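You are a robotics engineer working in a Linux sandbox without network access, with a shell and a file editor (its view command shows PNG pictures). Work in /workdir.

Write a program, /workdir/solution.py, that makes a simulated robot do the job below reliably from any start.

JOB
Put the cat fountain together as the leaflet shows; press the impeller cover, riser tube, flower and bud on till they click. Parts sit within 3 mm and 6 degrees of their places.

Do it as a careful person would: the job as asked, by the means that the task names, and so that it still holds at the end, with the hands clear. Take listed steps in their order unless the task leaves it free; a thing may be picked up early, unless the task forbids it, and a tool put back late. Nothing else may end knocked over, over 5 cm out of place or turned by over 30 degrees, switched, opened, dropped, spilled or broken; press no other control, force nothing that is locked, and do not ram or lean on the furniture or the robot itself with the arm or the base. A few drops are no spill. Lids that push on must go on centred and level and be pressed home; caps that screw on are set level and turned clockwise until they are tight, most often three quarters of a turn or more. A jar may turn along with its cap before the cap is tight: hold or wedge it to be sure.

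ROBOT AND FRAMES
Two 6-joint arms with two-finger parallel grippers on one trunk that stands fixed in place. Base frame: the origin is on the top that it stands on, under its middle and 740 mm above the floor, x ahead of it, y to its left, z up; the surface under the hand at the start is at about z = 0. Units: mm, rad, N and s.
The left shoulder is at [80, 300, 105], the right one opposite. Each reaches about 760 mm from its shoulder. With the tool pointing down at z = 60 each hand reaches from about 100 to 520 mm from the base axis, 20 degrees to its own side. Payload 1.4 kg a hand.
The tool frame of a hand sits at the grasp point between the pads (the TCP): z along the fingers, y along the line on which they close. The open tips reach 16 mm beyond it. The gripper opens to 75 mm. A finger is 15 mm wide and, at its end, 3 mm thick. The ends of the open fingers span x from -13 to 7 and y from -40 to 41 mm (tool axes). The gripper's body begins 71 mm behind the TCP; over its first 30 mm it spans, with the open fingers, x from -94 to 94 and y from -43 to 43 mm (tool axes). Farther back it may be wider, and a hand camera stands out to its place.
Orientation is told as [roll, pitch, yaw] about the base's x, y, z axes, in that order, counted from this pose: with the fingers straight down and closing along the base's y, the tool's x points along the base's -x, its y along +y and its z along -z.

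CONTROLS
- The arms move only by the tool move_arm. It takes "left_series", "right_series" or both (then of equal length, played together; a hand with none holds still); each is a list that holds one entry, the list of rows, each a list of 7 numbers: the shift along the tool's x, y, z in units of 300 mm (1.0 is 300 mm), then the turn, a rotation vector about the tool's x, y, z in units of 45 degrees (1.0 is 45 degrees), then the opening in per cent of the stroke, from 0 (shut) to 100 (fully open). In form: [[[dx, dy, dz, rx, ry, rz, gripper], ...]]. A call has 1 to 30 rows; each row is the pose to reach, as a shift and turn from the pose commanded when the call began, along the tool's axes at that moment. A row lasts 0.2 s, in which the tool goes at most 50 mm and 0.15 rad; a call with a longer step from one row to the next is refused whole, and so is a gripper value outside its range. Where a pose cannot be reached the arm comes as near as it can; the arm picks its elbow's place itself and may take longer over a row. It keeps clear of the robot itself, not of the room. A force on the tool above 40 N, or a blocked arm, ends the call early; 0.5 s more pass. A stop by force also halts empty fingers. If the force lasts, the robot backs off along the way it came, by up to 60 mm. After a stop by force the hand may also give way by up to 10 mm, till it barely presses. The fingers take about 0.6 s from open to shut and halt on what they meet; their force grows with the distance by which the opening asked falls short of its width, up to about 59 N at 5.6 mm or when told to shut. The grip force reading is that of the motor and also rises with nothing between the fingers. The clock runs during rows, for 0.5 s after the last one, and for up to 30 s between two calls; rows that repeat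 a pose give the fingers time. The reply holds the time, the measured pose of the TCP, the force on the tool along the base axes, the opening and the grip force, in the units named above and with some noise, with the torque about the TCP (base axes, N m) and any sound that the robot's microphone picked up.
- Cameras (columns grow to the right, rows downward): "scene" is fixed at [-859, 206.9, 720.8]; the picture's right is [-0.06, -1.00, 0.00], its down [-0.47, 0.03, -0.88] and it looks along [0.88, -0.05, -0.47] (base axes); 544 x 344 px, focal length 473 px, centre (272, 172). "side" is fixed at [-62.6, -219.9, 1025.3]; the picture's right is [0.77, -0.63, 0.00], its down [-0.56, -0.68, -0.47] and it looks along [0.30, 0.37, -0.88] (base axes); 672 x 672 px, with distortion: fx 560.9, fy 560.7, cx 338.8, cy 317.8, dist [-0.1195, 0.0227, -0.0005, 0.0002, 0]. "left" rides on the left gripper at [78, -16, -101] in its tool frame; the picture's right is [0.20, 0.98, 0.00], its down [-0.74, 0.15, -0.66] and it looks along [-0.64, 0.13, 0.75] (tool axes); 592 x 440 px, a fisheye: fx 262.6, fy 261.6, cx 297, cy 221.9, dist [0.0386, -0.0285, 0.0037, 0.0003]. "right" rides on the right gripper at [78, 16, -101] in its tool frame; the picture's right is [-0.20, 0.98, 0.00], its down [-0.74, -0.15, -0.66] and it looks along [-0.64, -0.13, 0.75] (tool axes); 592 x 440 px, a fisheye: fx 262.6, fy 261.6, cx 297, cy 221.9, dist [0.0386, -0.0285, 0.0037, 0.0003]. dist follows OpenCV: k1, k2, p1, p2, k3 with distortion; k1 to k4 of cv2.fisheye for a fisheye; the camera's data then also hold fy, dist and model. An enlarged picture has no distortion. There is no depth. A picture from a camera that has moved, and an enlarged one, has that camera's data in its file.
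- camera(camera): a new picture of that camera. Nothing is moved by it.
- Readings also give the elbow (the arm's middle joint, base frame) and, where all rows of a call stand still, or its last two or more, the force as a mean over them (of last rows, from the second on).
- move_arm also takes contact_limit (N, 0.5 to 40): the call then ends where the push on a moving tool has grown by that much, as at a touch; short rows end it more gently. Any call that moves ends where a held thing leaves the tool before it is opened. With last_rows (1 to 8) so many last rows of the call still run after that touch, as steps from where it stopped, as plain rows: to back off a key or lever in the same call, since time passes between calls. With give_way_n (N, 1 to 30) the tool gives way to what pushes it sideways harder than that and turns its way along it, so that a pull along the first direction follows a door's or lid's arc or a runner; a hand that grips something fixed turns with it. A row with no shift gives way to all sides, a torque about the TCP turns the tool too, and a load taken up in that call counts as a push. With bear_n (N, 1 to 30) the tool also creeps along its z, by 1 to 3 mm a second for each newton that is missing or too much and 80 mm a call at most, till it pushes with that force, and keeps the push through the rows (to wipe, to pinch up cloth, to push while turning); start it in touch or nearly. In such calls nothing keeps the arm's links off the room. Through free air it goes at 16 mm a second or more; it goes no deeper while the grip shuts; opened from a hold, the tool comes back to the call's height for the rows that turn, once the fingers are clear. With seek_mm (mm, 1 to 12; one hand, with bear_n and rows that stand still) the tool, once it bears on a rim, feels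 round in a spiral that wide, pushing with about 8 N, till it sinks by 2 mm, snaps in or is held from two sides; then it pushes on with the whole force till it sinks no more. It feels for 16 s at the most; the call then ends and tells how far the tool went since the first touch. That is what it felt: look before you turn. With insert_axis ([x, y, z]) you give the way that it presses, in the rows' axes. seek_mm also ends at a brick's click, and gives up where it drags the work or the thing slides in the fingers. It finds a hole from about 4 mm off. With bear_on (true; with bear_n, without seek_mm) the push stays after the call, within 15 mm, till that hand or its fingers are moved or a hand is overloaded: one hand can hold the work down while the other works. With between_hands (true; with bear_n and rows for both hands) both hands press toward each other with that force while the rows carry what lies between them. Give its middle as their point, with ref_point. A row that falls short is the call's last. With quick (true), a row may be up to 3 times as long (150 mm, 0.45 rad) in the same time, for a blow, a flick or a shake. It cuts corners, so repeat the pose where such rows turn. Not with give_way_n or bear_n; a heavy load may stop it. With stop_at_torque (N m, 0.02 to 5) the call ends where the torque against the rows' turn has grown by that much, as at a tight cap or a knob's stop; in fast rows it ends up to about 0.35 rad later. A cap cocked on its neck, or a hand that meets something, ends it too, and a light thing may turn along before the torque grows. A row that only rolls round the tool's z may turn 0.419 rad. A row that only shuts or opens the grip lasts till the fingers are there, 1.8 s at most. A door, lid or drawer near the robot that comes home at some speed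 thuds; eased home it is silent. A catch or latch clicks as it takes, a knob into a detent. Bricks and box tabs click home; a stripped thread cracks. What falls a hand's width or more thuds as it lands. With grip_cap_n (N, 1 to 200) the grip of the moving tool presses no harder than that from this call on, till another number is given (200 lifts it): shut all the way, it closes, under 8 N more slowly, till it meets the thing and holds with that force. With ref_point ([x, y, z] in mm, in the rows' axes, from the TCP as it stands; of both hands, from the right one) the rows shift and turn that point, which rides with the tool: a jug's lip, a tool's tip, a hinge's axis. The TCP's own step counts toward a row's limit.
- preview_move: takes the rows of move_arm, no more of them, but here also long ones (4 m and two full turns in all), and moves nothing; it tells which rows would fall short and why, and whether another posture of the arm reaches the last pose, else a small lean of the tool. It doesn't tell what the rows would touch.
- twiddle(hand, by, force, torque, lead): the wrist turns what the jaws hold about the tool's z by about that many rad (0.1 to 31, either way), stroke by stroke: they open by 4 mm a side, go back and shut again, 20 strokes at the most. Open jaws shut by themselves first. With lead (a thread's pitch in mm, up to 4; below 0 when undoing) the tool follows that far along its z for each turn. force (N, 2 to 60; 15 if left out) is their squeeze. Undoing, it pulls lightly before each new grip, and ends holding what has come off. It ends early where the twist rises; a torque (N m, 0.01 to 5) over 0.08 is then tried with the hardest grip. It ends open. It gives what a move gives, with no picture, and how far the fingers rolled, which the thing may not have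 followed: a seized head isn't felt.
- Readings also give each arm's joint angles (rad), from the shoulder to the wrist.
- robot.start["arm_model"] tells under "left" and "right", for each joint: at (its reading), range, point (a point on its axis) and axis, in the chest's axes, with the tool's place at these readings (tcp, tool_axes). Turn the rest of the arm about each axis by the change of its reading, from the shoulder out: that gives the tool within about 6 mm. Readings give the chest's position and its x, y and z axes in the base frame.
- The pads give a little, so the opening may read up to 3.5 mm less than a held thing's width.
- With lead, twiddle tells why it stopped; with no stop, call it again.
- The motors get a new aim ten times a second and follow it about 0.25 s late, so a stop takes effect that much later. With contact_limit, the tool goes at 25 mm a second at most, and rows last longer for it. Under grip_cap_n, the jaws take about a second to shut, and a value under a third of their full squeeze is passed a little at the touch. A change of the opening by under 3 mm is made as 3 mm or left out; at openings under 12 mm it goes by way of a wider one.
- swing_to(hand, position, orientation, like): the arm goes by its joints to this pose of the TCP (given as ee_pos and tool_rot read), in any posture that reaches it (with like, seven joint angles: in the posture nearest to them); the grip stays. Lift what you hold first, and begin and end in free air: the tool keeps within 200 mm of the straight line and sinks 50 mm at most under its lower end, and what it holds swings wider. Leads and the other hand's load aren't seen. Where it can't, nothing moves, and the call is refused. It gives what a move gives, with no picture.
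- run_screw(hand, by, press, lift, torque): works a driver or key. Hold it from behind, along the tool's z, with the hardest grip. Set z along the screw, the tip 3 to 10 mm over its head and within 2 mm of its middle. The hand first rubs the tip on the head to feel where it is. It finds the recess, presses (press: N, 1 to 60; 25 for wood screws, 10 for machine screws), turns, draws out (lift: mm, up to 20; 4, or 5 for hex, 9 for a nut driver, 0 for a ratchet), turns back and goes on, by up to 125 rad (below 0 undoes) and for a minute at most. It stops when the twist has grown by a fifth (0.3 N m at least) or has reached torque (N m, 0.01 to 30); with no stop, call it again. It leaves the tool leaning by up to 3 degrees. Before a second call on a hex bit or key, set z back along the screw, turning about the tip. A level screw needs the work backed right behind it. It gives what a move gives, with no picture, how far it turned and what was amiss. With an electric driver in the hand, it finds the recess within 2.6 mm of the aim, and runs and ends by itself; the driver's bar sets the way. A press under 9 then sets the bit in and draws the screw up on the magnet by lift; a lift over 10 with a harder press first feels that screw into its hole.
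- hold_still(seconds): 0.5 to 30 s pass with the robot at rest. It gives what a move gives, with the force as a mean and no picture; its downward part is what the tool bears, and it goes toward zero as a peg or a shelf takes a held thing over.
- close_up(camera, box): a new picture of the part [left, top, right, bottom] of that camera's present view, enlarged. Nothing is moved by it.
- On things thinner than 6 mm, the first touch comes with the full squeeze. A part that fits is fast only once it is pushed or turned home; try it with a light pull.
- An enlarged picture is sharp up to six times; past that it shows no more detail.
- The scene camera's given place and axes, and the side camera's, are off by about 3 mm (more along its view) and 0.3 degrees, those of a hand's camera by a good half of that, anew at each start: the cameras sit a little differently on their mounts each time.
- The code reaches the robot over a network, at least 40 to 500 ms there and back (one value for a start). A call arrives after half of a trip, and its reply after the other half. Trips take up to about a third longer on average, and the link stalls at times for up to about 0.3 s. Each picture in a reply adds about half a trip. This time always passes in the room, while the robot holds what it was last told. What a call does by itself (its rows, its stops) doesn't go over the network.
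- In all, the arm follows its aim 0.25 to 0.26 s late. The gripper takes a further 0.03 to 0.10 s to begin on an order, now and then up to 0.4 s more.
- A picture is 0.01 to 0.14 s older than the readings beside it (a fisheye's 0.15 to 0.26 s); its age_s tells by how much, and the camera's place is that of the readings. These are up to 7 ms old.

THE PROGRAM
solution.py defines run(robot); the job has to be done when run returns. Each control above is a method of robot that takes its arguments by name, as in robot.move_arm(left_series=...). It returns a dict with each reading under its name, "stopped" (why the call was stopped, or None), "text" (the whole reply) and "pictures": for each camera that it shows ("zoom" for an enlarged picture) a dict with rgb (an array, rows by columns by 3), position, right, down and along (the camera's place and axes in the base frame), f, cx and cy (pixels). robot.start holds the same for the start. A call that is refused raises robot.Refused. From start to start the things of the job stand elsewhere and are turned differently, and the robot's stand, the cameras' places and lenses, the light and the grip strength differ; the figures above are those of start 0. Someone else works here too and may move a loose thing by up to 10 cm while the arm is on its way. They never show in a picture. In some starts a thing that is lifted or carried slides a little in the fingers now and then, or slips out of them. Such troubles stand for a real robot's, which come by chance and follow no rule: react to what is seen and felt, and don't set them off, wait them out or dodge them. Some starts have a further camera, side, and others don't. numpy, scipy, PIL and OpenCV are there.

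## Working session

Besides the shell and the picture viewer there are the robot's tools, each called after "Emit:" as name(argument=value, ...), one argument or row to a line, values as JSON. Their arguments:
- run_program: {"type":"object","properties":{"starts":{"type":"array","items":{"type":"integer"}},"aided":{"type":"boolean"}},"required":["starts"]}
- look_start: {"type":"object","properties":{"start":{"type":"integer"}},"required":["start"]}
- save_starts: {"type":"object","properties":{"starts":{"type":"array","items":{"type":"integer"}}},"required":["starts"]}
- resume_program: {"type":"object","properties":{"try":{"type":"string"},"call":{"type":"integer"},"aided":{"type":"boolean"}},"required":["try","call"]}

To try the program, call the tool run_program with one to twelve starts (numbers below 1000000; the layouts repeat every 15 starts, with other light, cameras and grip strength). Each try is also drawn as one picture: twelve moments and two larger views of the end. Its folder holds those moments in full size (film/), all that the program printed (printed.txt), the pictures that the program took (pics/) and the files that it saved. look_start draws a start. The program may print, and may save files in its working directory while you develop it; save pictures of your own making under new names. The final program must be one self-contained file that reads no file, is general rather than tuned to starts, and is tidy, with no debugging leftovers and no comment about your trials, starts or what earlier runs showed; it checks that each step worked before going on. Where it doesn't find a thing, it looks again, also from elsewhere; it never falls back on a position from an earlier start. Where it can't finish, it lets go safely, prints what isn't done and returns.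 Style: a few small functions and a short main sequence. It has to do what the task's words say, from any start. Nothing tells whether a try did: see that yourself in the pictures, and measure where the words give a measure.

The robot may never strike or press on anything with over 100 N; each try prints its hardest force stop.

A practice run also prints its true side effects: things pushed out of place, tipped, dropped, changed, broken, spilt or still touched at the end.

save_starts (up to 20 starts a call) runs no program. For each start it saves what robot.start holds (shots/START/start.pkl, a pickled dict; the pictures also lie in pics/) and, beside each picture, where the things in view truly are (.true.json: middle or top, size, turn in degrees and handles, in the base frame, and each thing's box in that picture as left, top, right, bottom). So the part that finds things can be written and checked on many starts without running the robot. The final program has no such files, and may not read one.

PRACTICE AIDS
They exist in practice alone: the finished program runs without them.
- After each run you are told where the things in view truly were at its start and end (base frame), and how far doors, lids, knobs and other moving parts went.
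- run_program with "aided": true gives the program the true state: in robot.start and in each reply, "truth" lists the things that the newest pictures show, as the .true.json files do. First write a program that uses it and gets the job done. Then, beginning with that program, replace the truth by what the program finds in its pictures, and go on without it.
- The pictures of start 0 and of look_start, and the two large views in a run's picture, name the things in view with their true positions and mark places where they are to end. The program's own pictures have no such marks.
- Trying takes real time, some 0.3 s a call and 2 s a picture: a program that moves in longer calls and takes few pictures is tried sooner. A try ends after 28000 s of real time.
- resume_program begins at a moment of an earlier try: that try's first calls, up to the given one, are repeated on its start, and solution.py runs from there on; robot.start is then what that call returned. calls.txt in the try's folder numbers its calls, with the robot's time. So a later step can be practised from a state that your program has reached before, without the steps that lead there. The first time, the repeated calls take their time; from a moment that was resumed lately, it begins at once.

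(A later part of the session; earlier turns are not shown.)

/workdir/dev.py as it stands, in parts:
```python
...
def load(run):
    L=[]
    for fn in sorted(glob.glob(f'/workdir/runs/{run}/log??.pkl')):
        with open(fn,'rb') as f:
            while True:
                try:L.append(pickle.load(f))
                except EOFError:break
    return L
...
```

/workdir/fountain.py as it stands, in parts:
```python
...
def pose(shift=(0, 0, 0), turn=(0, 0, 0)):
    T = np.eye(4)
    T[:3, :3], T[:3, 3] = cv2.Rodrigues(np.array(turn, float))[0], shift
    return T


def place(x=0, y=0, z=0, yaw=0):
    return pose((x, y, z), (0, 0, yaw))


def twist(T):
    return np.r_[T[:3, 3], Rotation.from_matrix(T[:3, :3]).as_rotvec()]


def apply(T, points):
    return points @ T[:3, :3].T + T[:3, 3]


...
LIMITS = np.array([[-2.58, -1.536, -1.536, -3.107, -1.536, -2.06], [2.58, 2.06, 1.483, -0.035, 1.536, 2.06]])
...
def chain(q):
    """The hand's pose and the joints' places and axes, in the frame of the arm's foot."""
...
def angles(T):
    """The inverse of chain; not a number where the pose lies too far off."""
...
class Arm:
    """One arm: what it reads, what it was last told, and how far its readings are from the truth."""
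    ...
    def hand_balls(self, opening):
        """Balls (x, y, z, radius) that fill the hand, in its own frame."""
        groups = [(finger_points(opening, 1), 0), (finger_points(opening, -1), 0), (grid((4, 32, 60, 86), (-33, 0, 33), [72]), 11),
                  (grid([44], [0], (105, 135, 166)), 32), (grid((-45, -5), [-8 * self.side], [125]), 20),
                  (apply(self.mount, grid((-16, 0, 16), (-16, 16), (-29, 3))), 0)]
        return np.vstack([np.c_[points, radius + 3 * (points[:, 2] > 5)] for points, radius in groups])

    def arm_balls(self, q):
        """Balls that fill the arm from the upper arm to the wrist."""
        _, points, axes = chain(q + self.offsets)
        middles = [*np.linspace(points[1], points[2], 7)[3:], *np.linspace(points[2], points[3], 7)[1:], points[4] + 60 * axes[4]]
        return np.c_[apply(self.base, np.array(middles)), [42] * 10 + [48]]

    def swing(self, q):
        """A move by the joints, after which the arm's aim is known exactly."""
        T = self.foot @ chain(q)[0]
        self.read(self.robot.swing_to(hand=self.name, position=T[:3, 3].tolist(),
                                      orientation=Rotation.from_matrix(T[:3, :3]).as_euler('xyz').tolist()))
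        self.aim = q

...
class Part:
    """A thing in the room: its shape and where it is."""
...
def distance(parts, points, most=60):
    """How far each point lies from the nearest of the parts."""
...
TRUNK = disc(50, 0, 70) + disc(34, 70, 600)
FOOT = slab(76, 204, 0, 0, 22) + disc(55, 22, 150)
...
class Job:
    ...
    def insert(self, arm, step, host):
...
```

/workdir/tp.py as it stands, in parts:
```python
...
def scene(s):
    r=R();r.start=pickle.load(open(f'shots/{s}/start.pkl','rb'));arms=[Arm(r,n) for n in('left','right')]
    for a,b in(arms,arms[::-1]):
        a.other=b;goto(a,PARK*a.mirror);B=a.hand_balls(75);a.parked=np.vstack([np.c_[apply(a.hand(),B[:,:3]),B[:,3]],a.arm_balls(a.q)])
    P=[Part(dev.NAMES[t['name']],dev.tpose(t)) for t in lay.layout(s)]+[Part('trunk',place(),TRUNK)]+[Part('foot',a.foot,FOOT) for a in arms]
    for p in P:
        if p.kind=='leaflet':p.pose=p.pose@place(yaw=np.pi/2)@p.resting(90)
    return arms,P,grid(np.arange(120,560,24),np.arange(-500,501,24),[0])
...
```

```bash
cd /workdir && cat src/g_act.py
```

```text
# ---------------------------------------------------------------- the work

SURE = 0.42                                            # share of its edges that shows where a part truly is
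TRIES = 8
SPIRAL = [0.85 * k ** 0.5 * place(yaw=2.4 * k)[:3, 0] for k in (0, 0, *range(2, 13))]


class Job:
    """The two arms and what they know of the things on the table."""

    def __init__(self, robot):
        self.arms = [Arm(robot, name) for name in ('left', 'right')]
        self.things = [Part('trunk', place(), TRUNK)] + [Part('foot', arm.foot, FOOT) for arm in self.arms]
        self.basin, self.seated, self.lost, self.table = Part('basin', place()), [], None, None
        for arm, arm.other in (self.arms, self.arms[::-1]):
            arm.swing(arm.q + [0, -0.15, -0.05, 0, 0, 0])
            self.park(arm, [PARK * arm.mirror])

    def loose(self, kind=None):
        return [thing for thing in self.things if thing.kind in LOOKS and kind in (None, thing.kind) and thing not in self.seated]

    def park(self, arm, path=None):
        if abs(arm.q - PARK * arm.mirror).max() > 0.05:
            arm.follow(path or sum(route(arm, arm.hand(arm.links(PARK * arm.mirror)), self.things), []))
        balls = arm.hand_balls(75)
        arm.parked = np.vstack([np.c_[apply(arm.hand(), balls[:, :3]), balls[:, 3]], arm.arm_balls(arm.q)])

    def tour(self, arm):
        """Pictures from all round the table."""
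        views, arm.grip = [], 75
        for q in SURVEY:
            arm.follow([q * arm.mirror])
            views.append(arm.look())
        self.park(arm, [PARK * arm.mirror])
        arm.wood = wood_tint(views)
        return views

    def missing(self, thing, views):
        """Whether the views show the thing's place without it."""
        inside = self.seated if thing is self.basin else []
        twin, others = thing.joined(inside), [other for other in self.things if other not in (thing, *inside)]
        if thing.kind == 'leaflet' or sum(len(edges_in(view, twin, [twin] + others)[0]) for view in views) < 0.1 * len(thing.outline[0]):
            return False
        return fit(twin, views, others, *twin.doubt(3)) < 0.8 * SURE

    def survey(self):
        """Looks the table over, and finds what is not known yet or no longer where it was."""
        views, first = [view for arm in self.arms if not arm.load for view in self.tour(arm)], self.table is None
        if first:
            calibrate(self.arms, views)
        chart = Chart(views)
        self.table = chart.spots() if first else self.table
        for thing in self.loose():
            held = thing in [arm.load for arm in self.arms]
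            if thing is self.lost or not held and self.missing(thing, best_views(thing, views, self.things, 3)):
                self.things.remove(thing)
        self.lost = None
        if self.basin not in self.things:
            whole = find(self.basin.joined(self.seated), chart, [t for t in self.things if t not in self.seated], inside=self.seated)
            if not whole:
                raise Trouble('the basin is not to be seen')
            self.things.append(self.basin)
            self.shift_fountain(whole.pose @ inv(self.basin.pose))
            note('found', 'basin', twist(whole.pose))
        for kind in LOOKS:
            for _ in range(1 + (kind == 'filter') - sum(thing.kind == kind for thing in self.things)):
                self.things += filter(None, [find(Part(kind, place()), chart, self.things, sorted({0, 0 if first else TIPPED.get(kind, 0)}))])
                note('found', kind, self.things[-1].kind == kind and np.r_[self.things[-1].middle(), lean_of(self.things[-1].pose)])

    def shift_fountain(self, move):
        for part in (self.basin, *self.seated):
            part.pose = move @ part.pose

    def travel(self, arm, goal):
        """Goes over everything to above the goal, sees that nothing there has been moved, and goes down to it."""
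        self.park(arm.other)
        over, down = route(arm, goal, self.things)
        arm.follow(over)
        view = arm.look()
        for thing in self.loose():
            if thing is not arm.load and norm((thing.pose - goal)[:2, 3]) < thing.radius + 120 and self.missing(thing, [view]):
                self.expect(arm, thing, 4)
        arm.follow(down or [arm.q])

    def locate(self, arm, part, far, lean=0.4):
        """Measures the part's pose anew, if it shows. What is put together moves as one."""
        inside = self.seated if part is self.basin else []
        twin, view = part.joined(inside), arm.look(part.middle(), part.radius + 3 * far)
        twin.pose = place(*part.pose[:3, 3], yaw_of(part.pose)) if lean_of(part.pose) < 2 else part.pose
        others = [thing for thing in self.things if thing not in (part, *inside)]
        if fit(twin, [view], others, *twin.doubt(far, lean, part not in self.seated), SEARCHES) < SURE:
            return False
        if part in (self.basin, *self.seated):
            self.shift_fountain(twin.pose @ inv(part.pose) if part is self.basin else pose(twin.middle() - part.middle()))
        part.pose = twin.pose
        return True

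    def expect(self, arm, part, far):
        """Measures the part's pose anew; it has to be about where it was."""
        if not self.locate(arm, part, far):
            self.lost = self.basin if part in self.seated else part
            raise Trouble('the %s is not where it was' % part.kind)

    def drag(self, part, arm, hand, opening, entry, pull):
        planned, arm.grip = part.middle(), opening
        self.travel(arm, hover(arm, pose(entry + 20 * unit(pull)) @ hand, 15))
        for shift, far in (entry, 4), (0.7 * entry, 2):
            self.expect(arm, part, far)
            goal = pose(part.middle() - planned) @ hand
            arm.follow(arm.line(pose(shift) @ goal, 2))
            arm.nudge(pose(shift) @ goal, -16 * UP, 1)
            note('entry', (arm.hand() - pose(shift) @ goal)[:3, 3])
        arm.follow(arm.line(place(z=-3 * (part.kind == 'flower')) @ goal, 1.5))
        if part.kind != 'flower':
            arm.nudge(goal, -16 * UP, 0.8)
        note('drag from', (arm.hand() - goal)[:3, 3])
        arm.fingers(0, grip_cap_n=min(2 * HOLDS[part.kind][0].force, 20))
        note('pinched', arm.opening)
        arm.follow(arm.lines([place(z=8) @ goal, pose(pull + 8 * UP) @ goal, pose(pull) @ goal], 4))
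        note('dragged', arm.opening, (arm.hand() - pose(pull) @ goal)[:3, 3])
        part.pose = pose(pull) @ part.pose
        arm.fingers(opening)
        arm.follow(arm.lines([pose(pull) @ goal, pose(pull + 1.8 * entry) @ goal], 3))
        self.expect(arm, part, 8)

    def pick(self, part, grasp, hand):
        arm, planned = grasp.arm, part.pose

        def goal():
            return (part.pose if part.kind in TURNS else unspun(part.pose, planned)) @ inv(planned) @ hand

        arm.grip = gap(grasp.width)
        self.travel(arm, hover(arm, hand, max(part.top() + 30 - hand[2, 3], 35)))
        self.expect(arm, part, 4)
        arm.follow(arm.line(place(z=2) @ goal(), 6))
        self.locate(arm, part, 1.5)
        arm.nudge(goal(), -8 * UP, 0.8)
        note('at', twist(inv(goal()) @ arm.hand())[:3])
        self.take(part, grasp)

    def take(self, part, grasp):
        """Shuts the fingers on the part and lifts it."""
        arm = grasp.arm
        arm.fingers(0, grip_cap_n=grasp.force)
        note('gripped', arm.opening)
        if not 0.6 * grasp.width < arm.opening < grasp.width + 6:
            raise Trouble('the fingers did not get hold of the %s' % part.kind)
        arm.load, arm.grasp, arm.held = part, grasp, gripped(inv(arm.hand()) @ part.pose, grasp)
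        arm.follow(arm.line(hover(arm, arm.hand(), 30), 6))

    def check_load(self, arm):
        """Measures how the part lies in the fingers, if it shows."""
        part, before = arm.load, arm.held
        view = arm.look(part.middle(), part.radius + 8)
        if part.kind == 'sleeve':
            view.pose = arm.hand() @ np.diag([1, arm.grasp.width / arm.opening, 1, 1]) @ inv(arm.hand()) @ view.pose
        fits = []
        for spread, handicap in ((1.5, 1, 1.5, 0.5, 2.5, 2), 0), ((3, 1, 3, 1, 6, 7), 0.03):
            twin, others = part.at(part.pose), [thing for thing in self.things if thing is not part]
            fits.append((fit(twin, [view], others, spread, arm.hand() @ place(z=-8), SEARCHES) - handicap, twin.pose))
        share, T = max(fits, key=lambda found: found[0])
        if share > SURE:
            part.pose, arm.held = T, inv(arm.hand()) @ T
        note('held', twist(arm.held @ inv(before)) * [1, 1, 1, 57, 57, 57])
        return share > SURE

    def let_go(self, arm, opening):
        arm.rest()
        arm.load = None
        arm.fingers(opening)

    def rise(self, arm, level):
        arm.follow(column(arm, arm.hand(), arm.hand_balls(arm.grip), level + 15) or [arm.q])

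    def sink(self, arm, goal, force, enough=-2.5):
        """Lowers the hand till the load meets something or is low enough. Returns how far above the goal it then is."""
        for _ in range(30):
            before = (arm.hand() - goal)[2, 3]
            if before < enough:
                break
            arm.follow(arm.line(place(z=max(before - 6, enough - 2)) @ goal, 1.6), force)
            note('  sink', (arm.hand() - goal)[:3, 3], np.array(arm.reply[arm.name + '_ft_force']), arm.clicked or '')
            if before - (arm.hand() - goal)[2, 3] < 0.8:
                break
        return (arm.hand() - goal)[2, 3]

    def set_down(self, arm, spot):
        part, hand = arm.load, best_turn(arm.grasp, arm.load, spot, 30, self.things)[1]
        if hand is None:
            raise Trouble('there is no room to put the %s down' % part.kind)
        self.travel(arm, hover(arm, hand, 30))
        self.check_load(arm)
        spot = unspun(spot, hand @ arm.held)
        if lean_of(inv(hand) @ arm.holding(spot)) < 12 and arm.solve(arm.holding(place(z=4) @ spot)) is not None:
            hand = arm.holding(spot)
        arm.follow(arm.line(place(z=4) @ hand, 6))
        self.sink(arm, hand, 0.5)
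        self.let_go(arm, gap(arm.grasp.width))
        self.rise(arm, part.top())
        part.pose = spot if lean_of(spot) > 25 else place(*part.pose[:2, 3], 0, yaw_of(part.pose))

    def lookout(self, arm, goal, host):
        """A pose near the goal from which the load does not hide its host."""
        balls, others = arm.hand_balls(arm.opening), [thing for thing in self.things if thing is not arm.load]
        mouth = apply(host.pose, host.height * UP) + 12 * unit(grid((-1, 0, 1), (-1, 0, 1), [0])) + UP
        for shift in sorted(grid(*[np.arange(-150, 151, 15)] * 2, (18, 28)), key=lambda v: norm(v) - 3 * v[2]) if host.kind == 'tube' else ():
            T = pose(shift) @ goal
            q, load = arm.solve(T), arm.load.at(T @ arm.held)
            if (q is not None and apply(inv(T), mouth)[:, 0].max() < 0 and in_sight([load], mouth, (T @ arm.mount)[:3, 3]).all()
                    and distance(others, load.points()).min() > 10 and crowding(arm, q, T, balls, others) < 4):
                return T
        return hover(arm, goal, 40)

    def cross(self, arm, goal, host):
        """Brings the load from the lookout to above the goal, high enough to pass over its host."""
        high = hover(arm, goal, 28)
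        for _ in range(3):
            arm.follow(arm.line(hover(arm, arm.hand(), (high - arm.hand())[2, 3]), 4))
            if arm.load.points()[:, 2].min() + min((high - arm.hand())[2, 3], 0) > host.top() + 6:
                return arm.follow(arm.line(high, 8))
        raise Trouble('the %s hangs too low to pass over the %s' % (arm.load.kind, host.kind))

    def thread(self, arm, mouth, depth):
        """Brings the load past a rim that it meets at this pose. Returns by how much it had to go aside."""
        part, bias = arm.load, np.zeros(3)
        twisted = 0.006 if part.kind in TURNS else 0.1
        for shift in SPIRAL:
            aside = pose(bias + shift)
            goal, tip = arm.holding(aside @ mouth), arm.held[:3, 3]
            arm.nudge(goal, tip, 0.3, twisted, 3)
            for size in (0, 5, 9):
                before = (arm.hand() - goal)[2, 3] if size else -1
                arm.stir(goal, tip, size, twisted)
                note('  dip', shift[:2], size, (part.pose - mouth)[:3, 3], lean_of(part.pose), np.array(arm.reply[arm.name + '_ft_force']))
                if (arm.hand() - goal)[2, 3] < before - 0.7 and self.sink(arm, goal, 2, -depth) < -depth:
                    return aside
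            self.check_load(arm)
            if lean_of(arm.grasp.pose @ arm.held) > 12:
                break
            ray, height = part.pose[:3, 3] - (arm.hand() @ arm.mount)[:3, 3], (part.pose - mouth)[2, 3]
            if height < -depth:
                return aside
            bias = ray / ray[2] * np.clip(height, -2, 2) / 2
            arm.follow(arm.line(arm.holding(place(z=max(height, 0) + 5) @ mouth), 2))
        raise Trouble('the %s does not go into its place' % part.kind)

    def slip_on(self, arm, mouth):
        """The sleeve fits only once it has sprung back, so the fingers let it go by degrees and shake it down between them."""
        goal, tip = arm.holding(mouth), arm.held[:3, 3]
        arm.nudge(goal, tip, 0.25, spare=1)
        note('  over', (arm.load.pose - mouth)[:3, 3], lean_of(arm.load.pose))
        for opening, sizes in (46, (0, 3)), (49.5, (6,)):
            self.let_go(arm, opening)
            for size in sizes:
                with contextlib.suppress(Trouble):
                    arm.stir(goal, tip, size, force=0)

    def press(self, arm, goal):
        """Presses ever harder till the part clicks."""
        for force in (14, 21, 27, 32):
            if not arm.clicked:
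                with contextlib.suppress(Trouble):
                    arm.follow(arm.line(place(z=(arm.hand() - goal)[2, 3] - 2) @ goal, 1.5), force)
                    note('  press', force, twist(inv(goal) @ arm.hand()) * [1, 1, 1, 57, 57, 57], np.array(arm.reply[arm.name + '_ft_force']), arm.clicked or '')
        if not arm.clicked:
            raise Trouble('there was no click')

    def insert(self, arm, step, host):
        part = arm.load
        hand = best_turn(arm.grasp, part, host.pose @ pose(step.seat), step.gates[0] + 16, self.things)[1]
        if hand is None:
            raise Trouble('the %s arm does not reach the place of the %s' % (arm.name, part.kind))
        yaw = yaw_of(inv(host.pose) @ hand @ arm.held)

        def seat(height):
            return host.pose @ place(z=height) @ place(*step.seat, np.pi * round(yaw / np.pi) if part.kind in TURNS else yaw)

        self.travel(arm, self.lookout(arm, arm.holding(seat(step.gates[0])), host))
        if not self.check_load(arm) or lean_of(arm.grasp.pose @ arm.held) > 9:
            raise Trouble('the %s has shifted in the fingers' % part.kind)
        self.expect(arm, host, 2.5 if host is not self.basin and self.locate(arm, self.basin, 4) else 4)
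        if host.kind == 'tube':
            self.cross(arm, arm.holding(seat(step.gates[0])), host)
        arm.follow(arm.line(hover(arm, arm.holding(seat(step.gates[0])), 16), 12))
        arm.clicked = False
        for gate in step.gates:
            arm.follow(arm.line(arm.holding(seat(gate + 4)), 2))
            self.check_load(arm)
            if host.kind != 'tube':
                self.locate(arm, host, 0.7)
            if part.kind == 'sleeve':
                self.slip_on(arm, seat(gate))
            else:
                aside = self.thread(arm, seat(gate), min(5, 0.6 * gate))
        if arm.load:
            self.sink(arm, arm.holding(aside @ seat(0)), 2)
        if step.clicks:
            self.press(arm, arm.holding(aside @ seat(0)))
        self.let_go(arm, gap(arm.grasp.width))
        released = arm.hand()
        if not self.sits(arm, part, seat(0)) and not step.clicks:
            self.take_back(arm, part, released)
            raise Trouble('the %s did not sit in its place' % part.kind)
        self.seated.append(part)

    def sits(self, arm, part, seat):
        """Whether the part shows at its seat, before or after the hand has risen from it."""
        part.pose = seat if part.kind in TURNS else unspun(seat, part.pose)
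        found = self.locate(arm, part, 2, 1.5)
        self.rise(arm, max(part.top(), self.basin.top()))
        found = found or self.locate(arm, part, 2, 1.5)
        off = inv(seat) @ part.pose
        note('off', twist(off) * [1, 1, 1, 57, 57, 57])
        return found and norm(off[:3, 3]) < 4 and lean_of(off) < 4 and (part.kind not in TURNS or abs(yaw_of(off)) < 0.07)

    def take_back(self, arm, part, hand):
        """Grips the part again where it was let go; a sleeve that has tipped lies wider and lower."""
        if part.kind == 'sleeve':
            arm.grip, hand = 75, place(z=-5) @ hand
        arm.follow(arm.line(hand, 5))
        arm.nudge(hand, -8 * UP, 0.8)
        part.pose = arm.hand() @ arm.held
        self.take(part, arm.grasp)

    def fit_next(self):
        """Does the next step of the leaflet."""
        step = STEPS[len(self.seated)]
        for far in [thing for thing in self.loose() if thing.kind in HOLDS]:
            way = plan_drag(self.arms, far, self.things)
            if way:
                note('== drag', far.kind, way[0].name, lean_of(way[1]), way[4])
                self.drag(far, *way)
        part = next(iter(self.loose(step.kind)), None)
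        host = next(thing for thing in (self.basin, *self.seated) if thing.kind == step.host)
        if not part:
            raise Trouble('the %s is not to be seen' % step.kind)
        if host.kind == 'tube':
            host.pose = unspun(host.pose, self.basin.pose)
        for _ in range(6):
            if lean_of(part.pose) > 25:
                grasp, hand, stop = plan_righting(self.arms, part, self.things, self.table)
            else:
                grasp, hand, stop = plan_carry(self.arms, part, host.pose @ pose(step.seat), step.gates[0] + 24, self.things, self.table)
            note('==', part.kind, grasp.arm.name, lean_of(grasp.pose), stop is not None and stop[:2, 3])
            self.pick(part, grasp, hand)
            if stop is None:
                return self.insert(grasp.arm, step, host)
            self.set_down(grasp.arm, stop)
        raise Trouble('the %s does not come within reach of its place' % part.kind)

    def retreat(self):
        """Draws the hands back."""
        for arm in self.arms:
            if not arm.load and not arm.grip:
                arm.fingers(min(arm.opening + 18, 75))
            arm.failures.append(arm.hand())
            self.park(arm)
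            arm.swing(arm.q)

    def unload(self):
        """Puts down what is still held."""
        for arm in self.arms:
            for spot in free_spots(arm.load, self.things, self.table, np.array([300, 100 * arm.side, 0])) if arm.load else ():
                if best_turn(arm.grasp, arm.load, spot, 30, self.things)[0] < 15:
                    return self.set_down(arm, spot)


def unspun(T, like):
    """The pose turned about its own z till it is most like the other."""
    return T @ place(yaw=-yaw_of(inv(like) @ T))


def gripped(held, grasp):
    """Where a part comes to lie in the hand as the fingers centre it."""
    held = pose(turn=np.arcsin(held[1, 2]) * unit(np.cross([0, 1, 0], held[:3, 2]))) @ held
    held[1, 3] = inv(grasp.pose)[1, 3]
    return held


def attempt(robot, *actions):
    """Whether the actions all went through."""
    try:
        for action in actions:
            action()
    except (Trouble, robot.Refused) as trouble:
        print('Setback:', trouble)
        return False
    return True


def run(robot):
    job = Job(robot)
    afresh = job.retreat, job.survey, job.unload, job.fit_next
    while len(job.seated) < len(STEPS):
        if not (job.seated and attempt(robot, job.fit_next) or any(attempt(robot, *afresh) for _ in range(TRIES))):
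            print('Not in place:', ', '.join(step.kind for step in STEPS[len(job.seated):]))
            break
    any(attempt(robot, job.unload, job.retreat) for _ in range(TRIES))


def note(*words):
    pass
```

```bash
cd /workdir && cat harness.py sol_dev.py sm.sh lg.sh tp.py; ls runs | tail -30
```

```text
"""dev harness: logging, checkpoints, overlays"""
import sys,os,pickle,time,traceback,cv2,numpy as np,dev,fountain as F
S={}
def note(*w): print(S['r'].n,*[round(float(x),2) if isinstance(x,(float,np.floating)) else x for x in w])
def tr(kind,near):
    ts=[t for n,ts in S['r'].truth.items() for t in ts if dev.NAMES.get(n)==kind]
    return min(ts,key=lambda t:np.linalg.norm(near-t['centre'])) if ts else None
def patch():
    F.note=note;fit=F.fit
    def fit2(part,views,parts,spread,*a,**k):
        if views[0].lens.get('model')=='fisheye':
            q=fit(part,views,parts,spread,*a,**k)
            if spread[0]==3 and q<.5:note('  check',part.kind,q,len(views))
            return q
        b=part.pose;q=fit(part,views,parts,spread,*a,**k);t=tr(part.kind,part.middle())
        note('  fit',part.kind,q,'moved',F.twist(F.inv(b)@part.pose)*[1,1,1,57,57,57],*(('err',part.middle()-t['centre'],'true',t['centre'],t['tilt']) if t else ()))
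        v=views[-1];pickle.dump(dict(n=S['r'].n,kind=part.kind,q=q,pose=part.pose,before=b,spread=spread,cam=v.pose,clear=np.packbits(v.clear),lens=dev.pack({'pictures':{0:v.lens}}),truth=t,held=spread[1]==1 and spread[0]>1,opening=v.opening,hand=v.arm.hand(),others=[(p.kind,p.pose) for p in parts if p is not part and p.kind in F.SHAPES]),open('fits.pkl','ab'))
        cv2.imwrite('f%03d_%s.jpg'%(S['r'].n,part.kind),dev.overlay(views[-1],[part]+[p for p in parts if p is not part],only=[part],gamma=.7));return q
    F.fit=fit2
class P(pickle.Pickler):
    def persistent_id(s,o): return 'r' if o is S['r'] else None
class U(pickle.Unpickler):
    def persistent_load(s,i): return S['r']
def save(job):
    with open('ck%03d.pkl'%S['r'].n,'wb') as f:P(f).dump((job,S['r'].n,S['r'].truth,dev.pack(S['r'].start)))
def begin(robot,ck=None):
    sys.stdout=open('out.txt','w',buffering=1);np.set_printoptions(precision=1);S['r']=r=dev.Logged(robot);patch()
    if robot.start['time_s']>0:
        C=[U(open('/workdir/runs/'+c,'rb')).load() for c in ck.split()]
        job,r.n,r.truth,st=min(C,key=lambda c:sum(np.linalg.norm(np.subtract(a.reply[a.name+'_ee_pos'],robot.start[a.name+'_ee_pos'])) for a in c[0].arms));r.start=dev.unpack(st)
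        for a in job.arms:
            a.failures=getattr(a,'failures',[])
            if (a.lead[1]-a.lead[0]).mean()>.015:a.lead,a.kick=np.zeros((2,6)),F.KICK
        for p in job.things:
            if p.kind in F.SHAPES:p.__init__(p.kind,p.pose)
        return r,job
    return r,None
def truth_parts(r):
    return [F.Part(dev.NAMES[n],dev.tpose(t),F.LEAFLET if n=='leaflet' else None) for n,ts in r.truth.items() for t in ts]
import sys
sys.path.insert(0,'/workdir')
from fountain import *
import harness as H, traceback
def run(robot):
    robot,job=H.begin(robot,open('/workdir/ck.txt').read().strip())
    job=job or Job(robot);most,tries=map(int,open('/workdir/upto.txt').read().split())
    def nxt():H.save(job);job.fit_next()
    def back():
        if job.table is not None:H.save(job)
        job.retreat()
    afresh=back,job.survey,job.unload,nxt
    while len(job.seated)<most:
        if not (job.table is not None and attempt(robot,nxt) or any(attempt(robot,*afresh) for _ in range(tries))):break
    else:
        if most==11:attempt(robot,job.unload,job.retreat)
    print('END',len(job.seated))
#!/bin/bash
# one line per try: the steps that had troubles
for d in runs/$1*; do r=$(basename $d); echo -n "${r#*start}: "; ./lg.sh $r | grep -E "==|TROUBLE|Setback|END" | grep --no-group-separator -B1 -E "TROUBLE|Setback|END" | sed 's/ == / /; s/ False//; s/ left / L/; s/ right / R/; s/\.0//; s/ \[.*\]/>/; s/TROUBLE/!!/; s/Setback:/!!/; s/ the / /g' | tr '\n' ';'; echo; done
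#!/bin/bash
sed 's/  */ /g; s/\.0\([],]\)/\1/g; s/\[ /[/g; s/,//g; s/\. / /g; s/ \[\]//; s/ \]/]/g; s/\([[ -]\)0\./\1./g' runs/$1/out.txt | awk -v a=${2:-0} -v b=${3:-99999} '$1+0>0{n=$1} n>=a && n<=b' | cut -c1-150
import sys,time,pickle,dev,lay
from fountain import *
class R:pass
def scene(s):
    r=R();r.start=pickle.load(open(f'shots/{s}/start.pkl','rb'));arms=[Arm(r,n) for n in('left','right')]
    for a,b in(arms,arms[::-1]):
        a.other=b;goto(a,PARK*a.mirror);B=a.hand_balls(75);a.parked=np.vstack([np.c_[apply(a.hand(),B[:,:3]),B[:,3]],a.arm_balls(a.q)])
    P=[Part(dev.NAMES[t['name']],dev.tpose(t)) for t in lay.layout(s)]+[Part('trunk',place(),TRUNK)]+[Part('foot',a.foot,FOOT) for a in arms]
    for p in P:
        if p.kind=='leaflet':p.pose=p.pose@place(yaw=np.pi/2)@p.resting(90)
    return arms,P,grid(np.arange(120,560,24),np.arange(-500,501,24),[0])
def goto(a,q):a.q=a.aim=a.trailing=q
def go(a,T,P):goto(a.other,PARK*a.other.mirror);goto(a,sum(route(a,T,P),[])[-1])
if __name__=='__main__':
  for s in map(int,sys.argv[1:]):
    arms,P,table=scene(s);done=[];out=[];t0=time.time()
    for st in STEPS:
        for p in P:
            w=p.kind in HOLDS and p not in done and plan_drag(arms,p,P)
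            if w:
                a,H,op,en,pull=w;a.grip=a.opening=op;go(a,pose(en+15*UP+20*unit(pull))@H,P);out.append('DRAG %s %d %d'%(p.kind,lean_of(H),norm(pull)));p.pose=pose(pull)@p.pose
        p=next((p for p in P if p.kind==st.kind and p not in done),None)
        if p is None: out.append(st.kind+' unseen');continue
        done.append(p);seat=next(h for h in P if h.kind==st.host).pose@pose(st.seat);o=st.kind[:2]+':'
        try:
            for _ in range(3):
                g,H,stop=plan_carry(arms,p,seat,st.gates[0]+24,P,table);a=g.arm;o+='%s%d'%(a.name[0].upper(),round(lean_of(g.pose)))
                a.grip=a.opening=gap(g.width);go(a,hover(a,H,35),P);a.load=p;a.held=inv(H)@p.pose;a.grip=a.opening=g.width
                T,l=(seat,st.gates[0]+10) if stop is None else (stop,30)
                c,H=best_turn(g,p,T,l,P);go(a,place(z=l)@H,P);a.load=None;p.pose=T
                if stop is None:break
                o+='>'
        except Trouble as e: o+='!!'+str(e)
        for a in arms:a.load=None
        p.pose=seat;out.append(o)
    print(s,' '.join(out),'%.0fs'%(time.time()-t0),flush=True)
030_start53
030_start55
030_start57
030_start61
030_start63
030_start67
031_start53
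031_start55
031_start57
031_start62
031_start64
031_start65
031_start66
031_start69
032_start53
033_start53
034_start68
034_start69
034_start70
034_start71
034_start72
034_start73
034_start74
034_start75
034_start76
034_start78
034_start82
034_start83
035_start83
036_start83
```

```bash
cd /workdir && cat dev.py | head -80; cat > sc.py <<'EOF'
import tp
from fountain import *
arms,P,table=tp.scene(9);a=arms[1]
np.set_printoptions(precision=0,suppress=True)
for q in ([1.95,-.64,.88,-.43,-.25,-.84],[-1.18,-.2,.82,-.34,.14,-.37]):
    q=np.array(q);T=a.foot@chain(q)[0];B=a.hand_balls(60);H=apply(T,B[:,:3]);L=a.arm_balls(q)
    print('tcp',T[:3,3],'cam',(T@a.mount)[:3,3],'joints',apply(a.foot,chain(q)[1]))
    for t in P:
        if t.kind in('foot','trunk'):
            d=distance([t],H,200)-B[:,3];e=distance([t],L[:,:3],200)-L[:,3];print(t.kind,d.min().round(),B[d.argmin()],e.min().round(),e.argmin())
    d=cdist(H,L[:3,:3]).min(1)-B[:,3];print('upper',d.min(),B[d.argmin()])
EOF
python sc.py; grep -h "robot's body" -r runs/034_start69/*.txt runs/034_start72/*.txt | head -3
```

```text
"""Development helpers: logging proxy and replay."""
import os,pickle,cv2,time,numpy as np,glob
np.set_printoptions(precision=2,suppress=True,linewidth=170)
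cv2.setNumThreads(1)
def pack(r):
    r=dict(r);r['pictures']={k:{**p,'rgb':cv2.imencode('.jpg',np.ascontiguousarray(p['rgb'][...,::-1]),[cv2.IMWRITE_JPEG_QUALITY,96,cv2.IMWRITE_JPEG_SAMPLING_FACTOR,cv2.IMWRITE_JPEG_SAMPLING_FACTOR_444])[1]} for k,p in (r.get('pictures') or {}).items()};return r
def unpack(r):
    r=dict(r);r['pictures']={k:{**p,'rgb':cv2.imdecode(p['rgb'],1)[...,::-1].copy()} for k,p in r['pictures'].items()};return r
class Logged:
    def __init__(s,robot):
        s.robot=robot;s.start=robot.start;s.Refused=robot.Refused;s.n=0;s.truth={};s.keep('start',{},robot.start)
    def keep(s,name,kw,r):
        with open('log%02d.pkl'%(s.n//200),'ab') as f: pickle.dump((name,kw,pack(r) if isinstance(r,dict) else r),f)
        if isinstance(r,dict) and r.get('truth') and r.get('pictures'):
            for n in {t['name'] for t in r['truth']}:
                new=[t for t in r['truth'] if t['name']==n];old=s.truth.get(n,[])
                s.truth[n]=new+sorted(old,key=lambda o:np.linalg.norm(np.subtract(o['centre'],new[0]['centre'])))[len(new):]
    def __getattr__(s,name):
        def call(**kw):
            s.n+=1
            try: r=getattr(s.robot,name)(**kw)
            except s.Refused as e: s.keep(name,kw,str(e));raise
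            s.keep(name,kw,r);return r
        return call
def load(run):
    L=[]
    for fn in sorted(glob.glob(f'/workdir/runs/{run}/log??.pkl')):
        with open(fn,'rb') as f:
            while True:
                try:L.append(pickle.load(f))
                except EOFError:break
    return L
class End(BaseException):pass
class Replay:
    class Refused(Exception):pass
    def __init__(s,run): s.L=load(run);s.start=unpack(s.L[0][2]);s.n=0
    def __getattr__(s,name):
        def call(**kw):
            s.n+=1
            if s.n>=len(s.L) or s.L[s.n][0]!=name: raise End(f'{s.n} {name}')
            if isinstance(s.L[s.n][2],str): raise s.Refused(s.L[s.n][2])
            return unpack(s.L[s.n][2])
        return call
NAMES={'fountain basin':'basin','fountain pump':'pump','pump impeller':'impeller','impeller cover':'cover','sponge sleeve':'sleeve','riser tube':'tube','filter deck':'deck','carbon filter':'filter','drinking dish':'dish','flower spout':'flower','flower bud':'bud','drying stand':'stand','leaflet':'leaflet'}
def truths(L):
    out=[]
    for _,_,r in L:
        for t in (r.get('truth') or []) if isinstance(r,dict) and r.get('pictures') else []:
            n=NAMES.get(t['name'],t['name']);out=[o for o in out if o[0]!=n or n=='filter' and np.linalg.norm(np.subtract(o[1]['centre'],t['centre']))>30]+[(n,t)]
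    return out
def rebuild(run,upto=None):
    """arms and all views of a logged run, without running the program"""
    import fountain as F
    R=Replay(run);A={n:F.Arm(R,n) for n in('left','right')};V=[]
    for k,(n,kw,r) in enumerate(R.L[:upto]):
        if k==0 or isinstance(r,str):continue
        if n=='swing_to': a=A[kw['hand']];a.aim=F.angles(F.inv(a.foot)@F.pose(kw['position'],F.Rotation.from_euler('xyz',kw['orientation']).as_rotvec()));a.read(r)
        elif n=='move_arm':
            a=A['left' if 'left_series' in kw else 'right'];v=np.array(kw[a.name+'_series'][0][-1][:6])*[-300,300,-300,-np.pi/4,np.pi/4,-np.pi/4];a.aim=F.angles(F.chain(a.aim)[0]@F.pose(v[:3],v[3:]));a.read(r)
            if r['stopped'] or not np.isfinite(a.aim).all():a.aim=a.q
        elif n in('camera','close_up') and kw['camera'] in A:
            V.append(F.View(A[kw['camera']],list(unpack(r)['pictures'].values())[0]));V[-1].n=k;V[-1].truth=r.get('truth')
    return R,list(A.values()),V
def tpose(t,z=None):
    import fountain as F
    return F.place(*t['centre'][:2],t['centre'][2]-t['size'][2]/2 if z is None else z,np.radians(t['yaw']))
def overlay(v,parts,scale=1,only=None,gamma=1):
    import fountain as F
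    im=cv2.resize((255*(v.rgb[...,::-1]/255.)**gamma).astype(np.uint8),None,fx=scale,fy=scale,interpolation=cv2.INTER_CUBIC if scale>=1 else cv2.INTER_AREA)
    for p in only or parts:
        for u in (v.project(F.apply(p.pose,F.edges_in(v,p,parts)[0]))+.5)*scale-.5: cv2.circle(im,tuple(np.int32(u*16)),14,(0,0,255),-1,cv2.LINE_AA,4)
    return im
tcp [  20. -174.   72.] cam [ -45. -259.  144.] joints [[  60. -300.    0.]
 [  53. -281.  105.]
 [ 111. -428.  317.]
 [  18. -194.  317.]
 [  12. -181.  244.]
 [  12. -181.  244.]
 [  20. -174.   72.]]
trunk 45.0 [95. 54. 48.  3.] 43.0 10
foot 165.0 [ 44.   0. 105.  35.] 152.0 10
foot 16.0 [ -6. -55.  82.   3.] 17.0 0
upper 136.56086691599089 [-45.   8. 125.  23.]
tcp [ 133. -375.   54.] cam [ 146. -331.  175.] joints [[  60. -300.    0.]
 [  68. -318.  105.]
 [  48. -270.  364.]
 [ 137. -487.  270.]
 [ 129. -468.  199.]
 [ 129. -468.  199.]
 [ 133. -375.   54.]]
trunk 165.0 [ 44.   0. 105.  35.] 152.0 10
foot 165.0 [ 44.   0. 105.  35.] 152.0 10
foot 15.0 [  6. -33. -16.   0.] 40.0 0
upper 83.13078195190187 [-89.   2. 133.   3.]
```

```bash
cd /workdir && cat > solution.py <<'EOF'
import sys,pickle
sys.path.insert(0,'/workdir')
from fountain import *
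def run(robot):
    out=[]
    for name in ('right','left'):
        a=Arm(robot,name);rng=np.random.default_rng(int(robot.start['left_ee_pos'][0]*10)+len(name))
        a.swing(a.q+[0,-.15,-.05,0,0,0])
        for sw in (-2.0,-1.4,-.7,0,.7,1.4,2.0):
            q0=angles(place(yaw=sw)@place(175,0,130))
            try:a.swing(q0)
            except robot.Refused as e:print(name,sw,e);continue
            n=0
            while n<45:
                T=place(yaw=sw)@place(rng.uniform(85,175),0,rng.uniform(15,110),rng.uniform(-1.8,1.8))@pose(turn=(0,np.radians(rng.uniform(-45,30)),0))
                q=angles(T)
                if not(np.all(q>LIMITS[0]+.04) and np.all(q<LIMITS[1]-.04)):continue
                n+=1
                row=[*map(float,twist(inv(chain(q0)[0])@T)/np.array([-300,300,-300,-np.pi/4,np.pi/4,-np.pi/4])),100.]
                try:r=robot.preview_move(**{name+'_series':[[row]]})['text']
                except robot.Refused as e:r='REF '+str(e)
                out.append((name,q,r))
            pickle.dump(out,open('pv.pkl','wb'))
        a.swing(a.first+[0,-.15,-.05,0,0,0])
EOF
```

```text
(no output)
```

Emit:
run_program(
  starts=[69,72],
  aided=true,
)

```text
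start 69: the program ran to its end; ended at 87 s after 558 calls; force stops 0; side effects: none; picture: runs/037_start69/film.png
truly, at the start (base frame, mm): fountain basin middle [333.0, 74.0, 48.0], turned -39.0 degrees; fountain pump middle [233.0, 213.0, 22.0], turned 61.0 degrees; pump impeller middle [399.0, -83.0, 14.0], turned 61.0 degrees; sponge sleeve middle [597.0, 260.0, 12.0], turned -38.0 degrees; filter deck middle [352.0, 360.0, 11.0], turned -6.0 degrees; carbon filter middle [195.0, -276.0, 8.0], turned 64.0 degrees; carbon filter middle [14.0, -165.0, 8.0], turned -19.0 degrees; drinking dish middle [154.0, -46.0, 13.0], turned -130.0 degrees; impeller cover middle [460.0, 118.0, 11.0], turned -38.0 degrees; riser tube middle [251.0, -143.0, 53.0], turned -127.0 degrees; flower spout middle [729.0, 285.0, 15.0], turned -34.0 degrees; flower bud middle [133.0, -343.0, 9.0], turned -118.0 degrees; drying stand middle [270.0, -117.0, 12.0], turned -127.0 degrees; leaflet middle [572.0, -107.0, 133.0], turned -133.0 degrees
truly, at the end (base frame, mm): fountain basin middle [333.0, 74.0, 48.0], turned -39.0 degrees; fountain pump middle [233.0, 213.0, 22.0], turned 61.0 degrees; pump impeller middle [399.0, -83.0, 14.0], turned 61.0 degrees; sponge sleeve middle [597.0, 260.0, 12.0], turned -38.0 degrees; filter deck middle [352.0, 360.0, 11.0], turned -6.0 degrees; carbon filter middle [195.0, -276.0, 8.0], turned 64.0 degrees; carbon filter middle [14.0, -165.0, 8.0], turned -19.0 degrees; drinking dish middle [154.0, -46.0, 13.0], turned -130.0 degrees; impeller cover middle [460.0, 118.0, 11.0], turned -38.0 degrees; riser tube middle [251.0, -143.0, 53.0], turned -127.0 degrees; flower spout middle [729.0, 285.0, 15.0], turned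 -34.0 degrees; flower bud middle [133.0, -343.0, 9.0], turned -118.0 degrees; drying stand middle [270.0, -117.0, 12.0], turned -127.0 degrees; leaflet middle [572.0, -107.0, 133.0], turned -133.0 degrees
right 2.0 it found no way there; nothing moved
left -2.0 it found no way there; nothing moved

start 72: the program ran to its end; ended at 90 s after 558 calls; force stops 0; side effects: none; picture: runs/037_start72/film.png
truly, at the start (base frame, mm): fountain basin middle [245.0, 77.0, 48.0], turned -82.0 degrees; fountain pump middle [402.0, 139.0, 22.0], turned -170.0 degrees; pump impeller middle [410.0, -300.0, 14.0], turned -119.0 degrees; sponge sleeve middle [500.0, 409.0, 12.0], turned -25.0 degrees; filter deck middle [228.0, 346.0, 11.0], turned -82.0 degrees; carbon filter middle [422.0, -440.0, 8.0], turned 4.0 degrees; carbon filter middle [505.0, -228.0, 8.0], turned 75.0 degrees; drinking dish middle [245.0, -156.0, 13.0], turned -101.0 degrees; impeller cover middle [458.0, 522.0, 11.0], turned 170.0 degrees; riser tube middle [384.0, -177.0, 53.0], turned -109.0 degrees; flower spout middle [432.0, 318.0, 15.0], turned -74.0 degrees; flower bud middle [138.0, -364.0, 9.0], turned -7.0 degrees; drying stand middle [395.0, -147.0, 12.0], turned -109.0 degrees; leaflet middle [600.0, 40.0, 133.0], turned -99.0 degrees
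truly, at the end (base frame, mm): fountain basin middle [245.0, 77.0, 48.0], turned -82.0 degrees; fountain pump middle [402.0, 139.0, 22.0], turned -170.0 degrees; pump impeller middle [410.0, -300.0, 14.0], turned -119.0 degrees; sponge sleeve middle [500.0, 409.0, 12.0], turned -25.0 degrees; filter deck middle [228.0, 346.0, 11.0], turned -82.0 degrees; carbon filter middle [422.0, -440.0, 8.0], turned 4.0 degrees; carbon filter middle [505.0, -228.0, 8.0], turned 75.0 degrees; drinking dish middle [245.0, -156.0, 13.0], turned -101.0 degrees; impeller cover middle [458.0, 522.0, 11.0], turned 170.0 degrees; riser tube middle [384.0, -177.0, 53.0], turned -109.0 degrees; flower spout middle [432.0, 318.0, 15.0], turned -74.0 degrees; flower bud middle [138.0, -364.0, 9.0], turned -7.0 degrees; drying stand middle [395.0, -147.0, 12.0], turned -109.0 degrees; leaflet middle [600.0, 40.0, 133.0], turned -99.0 degrees
right 2.0 it found no way there; nothing moved
left -2.0 it found no way there; nothing moved
```

```bash
cd /workdir && cp sol_dev.py solution.py && cat > sc.py <<'EOF'
import tp,pickle,re,collections
from fountain import *
D=sum((pickle.load(open(f'runs/037_start{s}/pv.pkl','rb')) for s in(69,72)),[])
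c=collections.Counter(re.sub(r'[-\d.]+','#',t) for _,_,t in D)
for k,v in c.most_common(12):print(v,k[:330])
print([t for _,_,t in D if 'body' in t][0])
EOF
python sc.py
```

```text
574 every row is in reach
143 right hand would fall short: row # (row #: the arm would meet the robot's body; short by # mm and # rad; no clear posture reaches the last pose from here; it does with the tool turned by [#, #, #] rad about the base axes)
127 left hand would fall short: row # (row #: the arm would meet the robot's body; short by # mm and # rad; no clear posture reaches the last pose from here; it does with the tool turned by [#, #, #] rad about the base axes)
117 right hand would fall short: row # (row #: the arm would meet the robot's body; short by # mm and # rad; no clear posture reaches the last pose from here)
114 left hand would fall short: row # (row #: the arm would meet the robot's body; short by # mm and # rad; no clear posture reaches the last pose from here)
3 right hand would fall short: row # (row #: the arm would meet the robot's body; short by # mm and # rad; another posture of the arm reaches the last pose)
2 left hand would fall short: row # (row #: the arm would meet the robot's body; short by # mm and # rad; another posture of the arm reaches the last pose)
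right hand would fall short: row 1 (row 1: the arm would meet the robot's body; short by 35.0 mm and 0.314 rad; no clear posture reaches the last pose from here)
```

```bash
cd /workdir && cat > sc.py <<'EOF'
import tp,pickle,re,collections
from fountain import *
import matplotlib;matplotlib.use('Agg');import matplotlib.pyplot as plt
D=sum((pickle.load(open(f'runs/037_start{s}/pv.pkl','rb')) for s in(69,72)),[])
arms,P,table=tp.scene(9);A={a.name:a for a in arms}
X=[];Y=[]
for n,q,t in D+[('right',np.array([1.95,-.64,.88,-.43,-.25,-.84]),'edge'),('right',np.array([-1.18,-.2,.82,-.34,.14,-.37]),'edge')]:
    a=A[n];T,pts,ax=chain(q);B=a.hand_balls(75);H=apply(T,B[:,:3])
    up=np.linspace(pts[1],pts[2],13)
    f=[(distance([Part('foot',place(),FOOT)],H,200)-B[:,3]).min(),(cdist(H,up).min(1)-B[:,3]).min(),(distance([Part('trunk',inv(a.foot),TRUNK)],H,200)-B[:,3]).min(),np.hypot(*T[:2,3]),T[2,3],q[5]*a.side,np.degrees(q[1]+q[2]+q[3]),q[0]*a.side,np.hypot(*(T@a.mount)[:2,3]),np.hypot(*pts[4,:2]),q[2]]
    X.append(f);Y.append(2 if t=='edge' else 'body' in t)
X=np.array(X);Y=np.array(Y,int);pickle.dump((X,Y),open('v/sc.pkl','wb'))
N='foot upper trunk r z q6 pitch sw camr wristr q3'.split()
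fig,ax=plt.subplots(2,3,figsize=(16,10))
for a,(i,j) in zip(ax.flat,[(0,1),(3,6),(3,4),(5,0),(7,0),(8,3)]):
    a.scatter(X[:,i],X[:,j],c=np.array(['g','r','b'])[Y],s=np.array([8,8,60])[Y]);a.set_xlabel(N[i]);a.set_ylabel(N[j])
plt.tight_layout();plt.savefig('v/a.png',dpi=70)
EOF
python sc.py
```

```text
Traceback (most recent call last):
  File "/workdir/sc.py", line 3, in <module>
    import matplotlib;matplotlib.use('Agg');import matplotlib.pyplot as plt
    ^^^^^^^^^^^^^^^^^
ModuleNotFoundError: No module named 'matplotlib'
```

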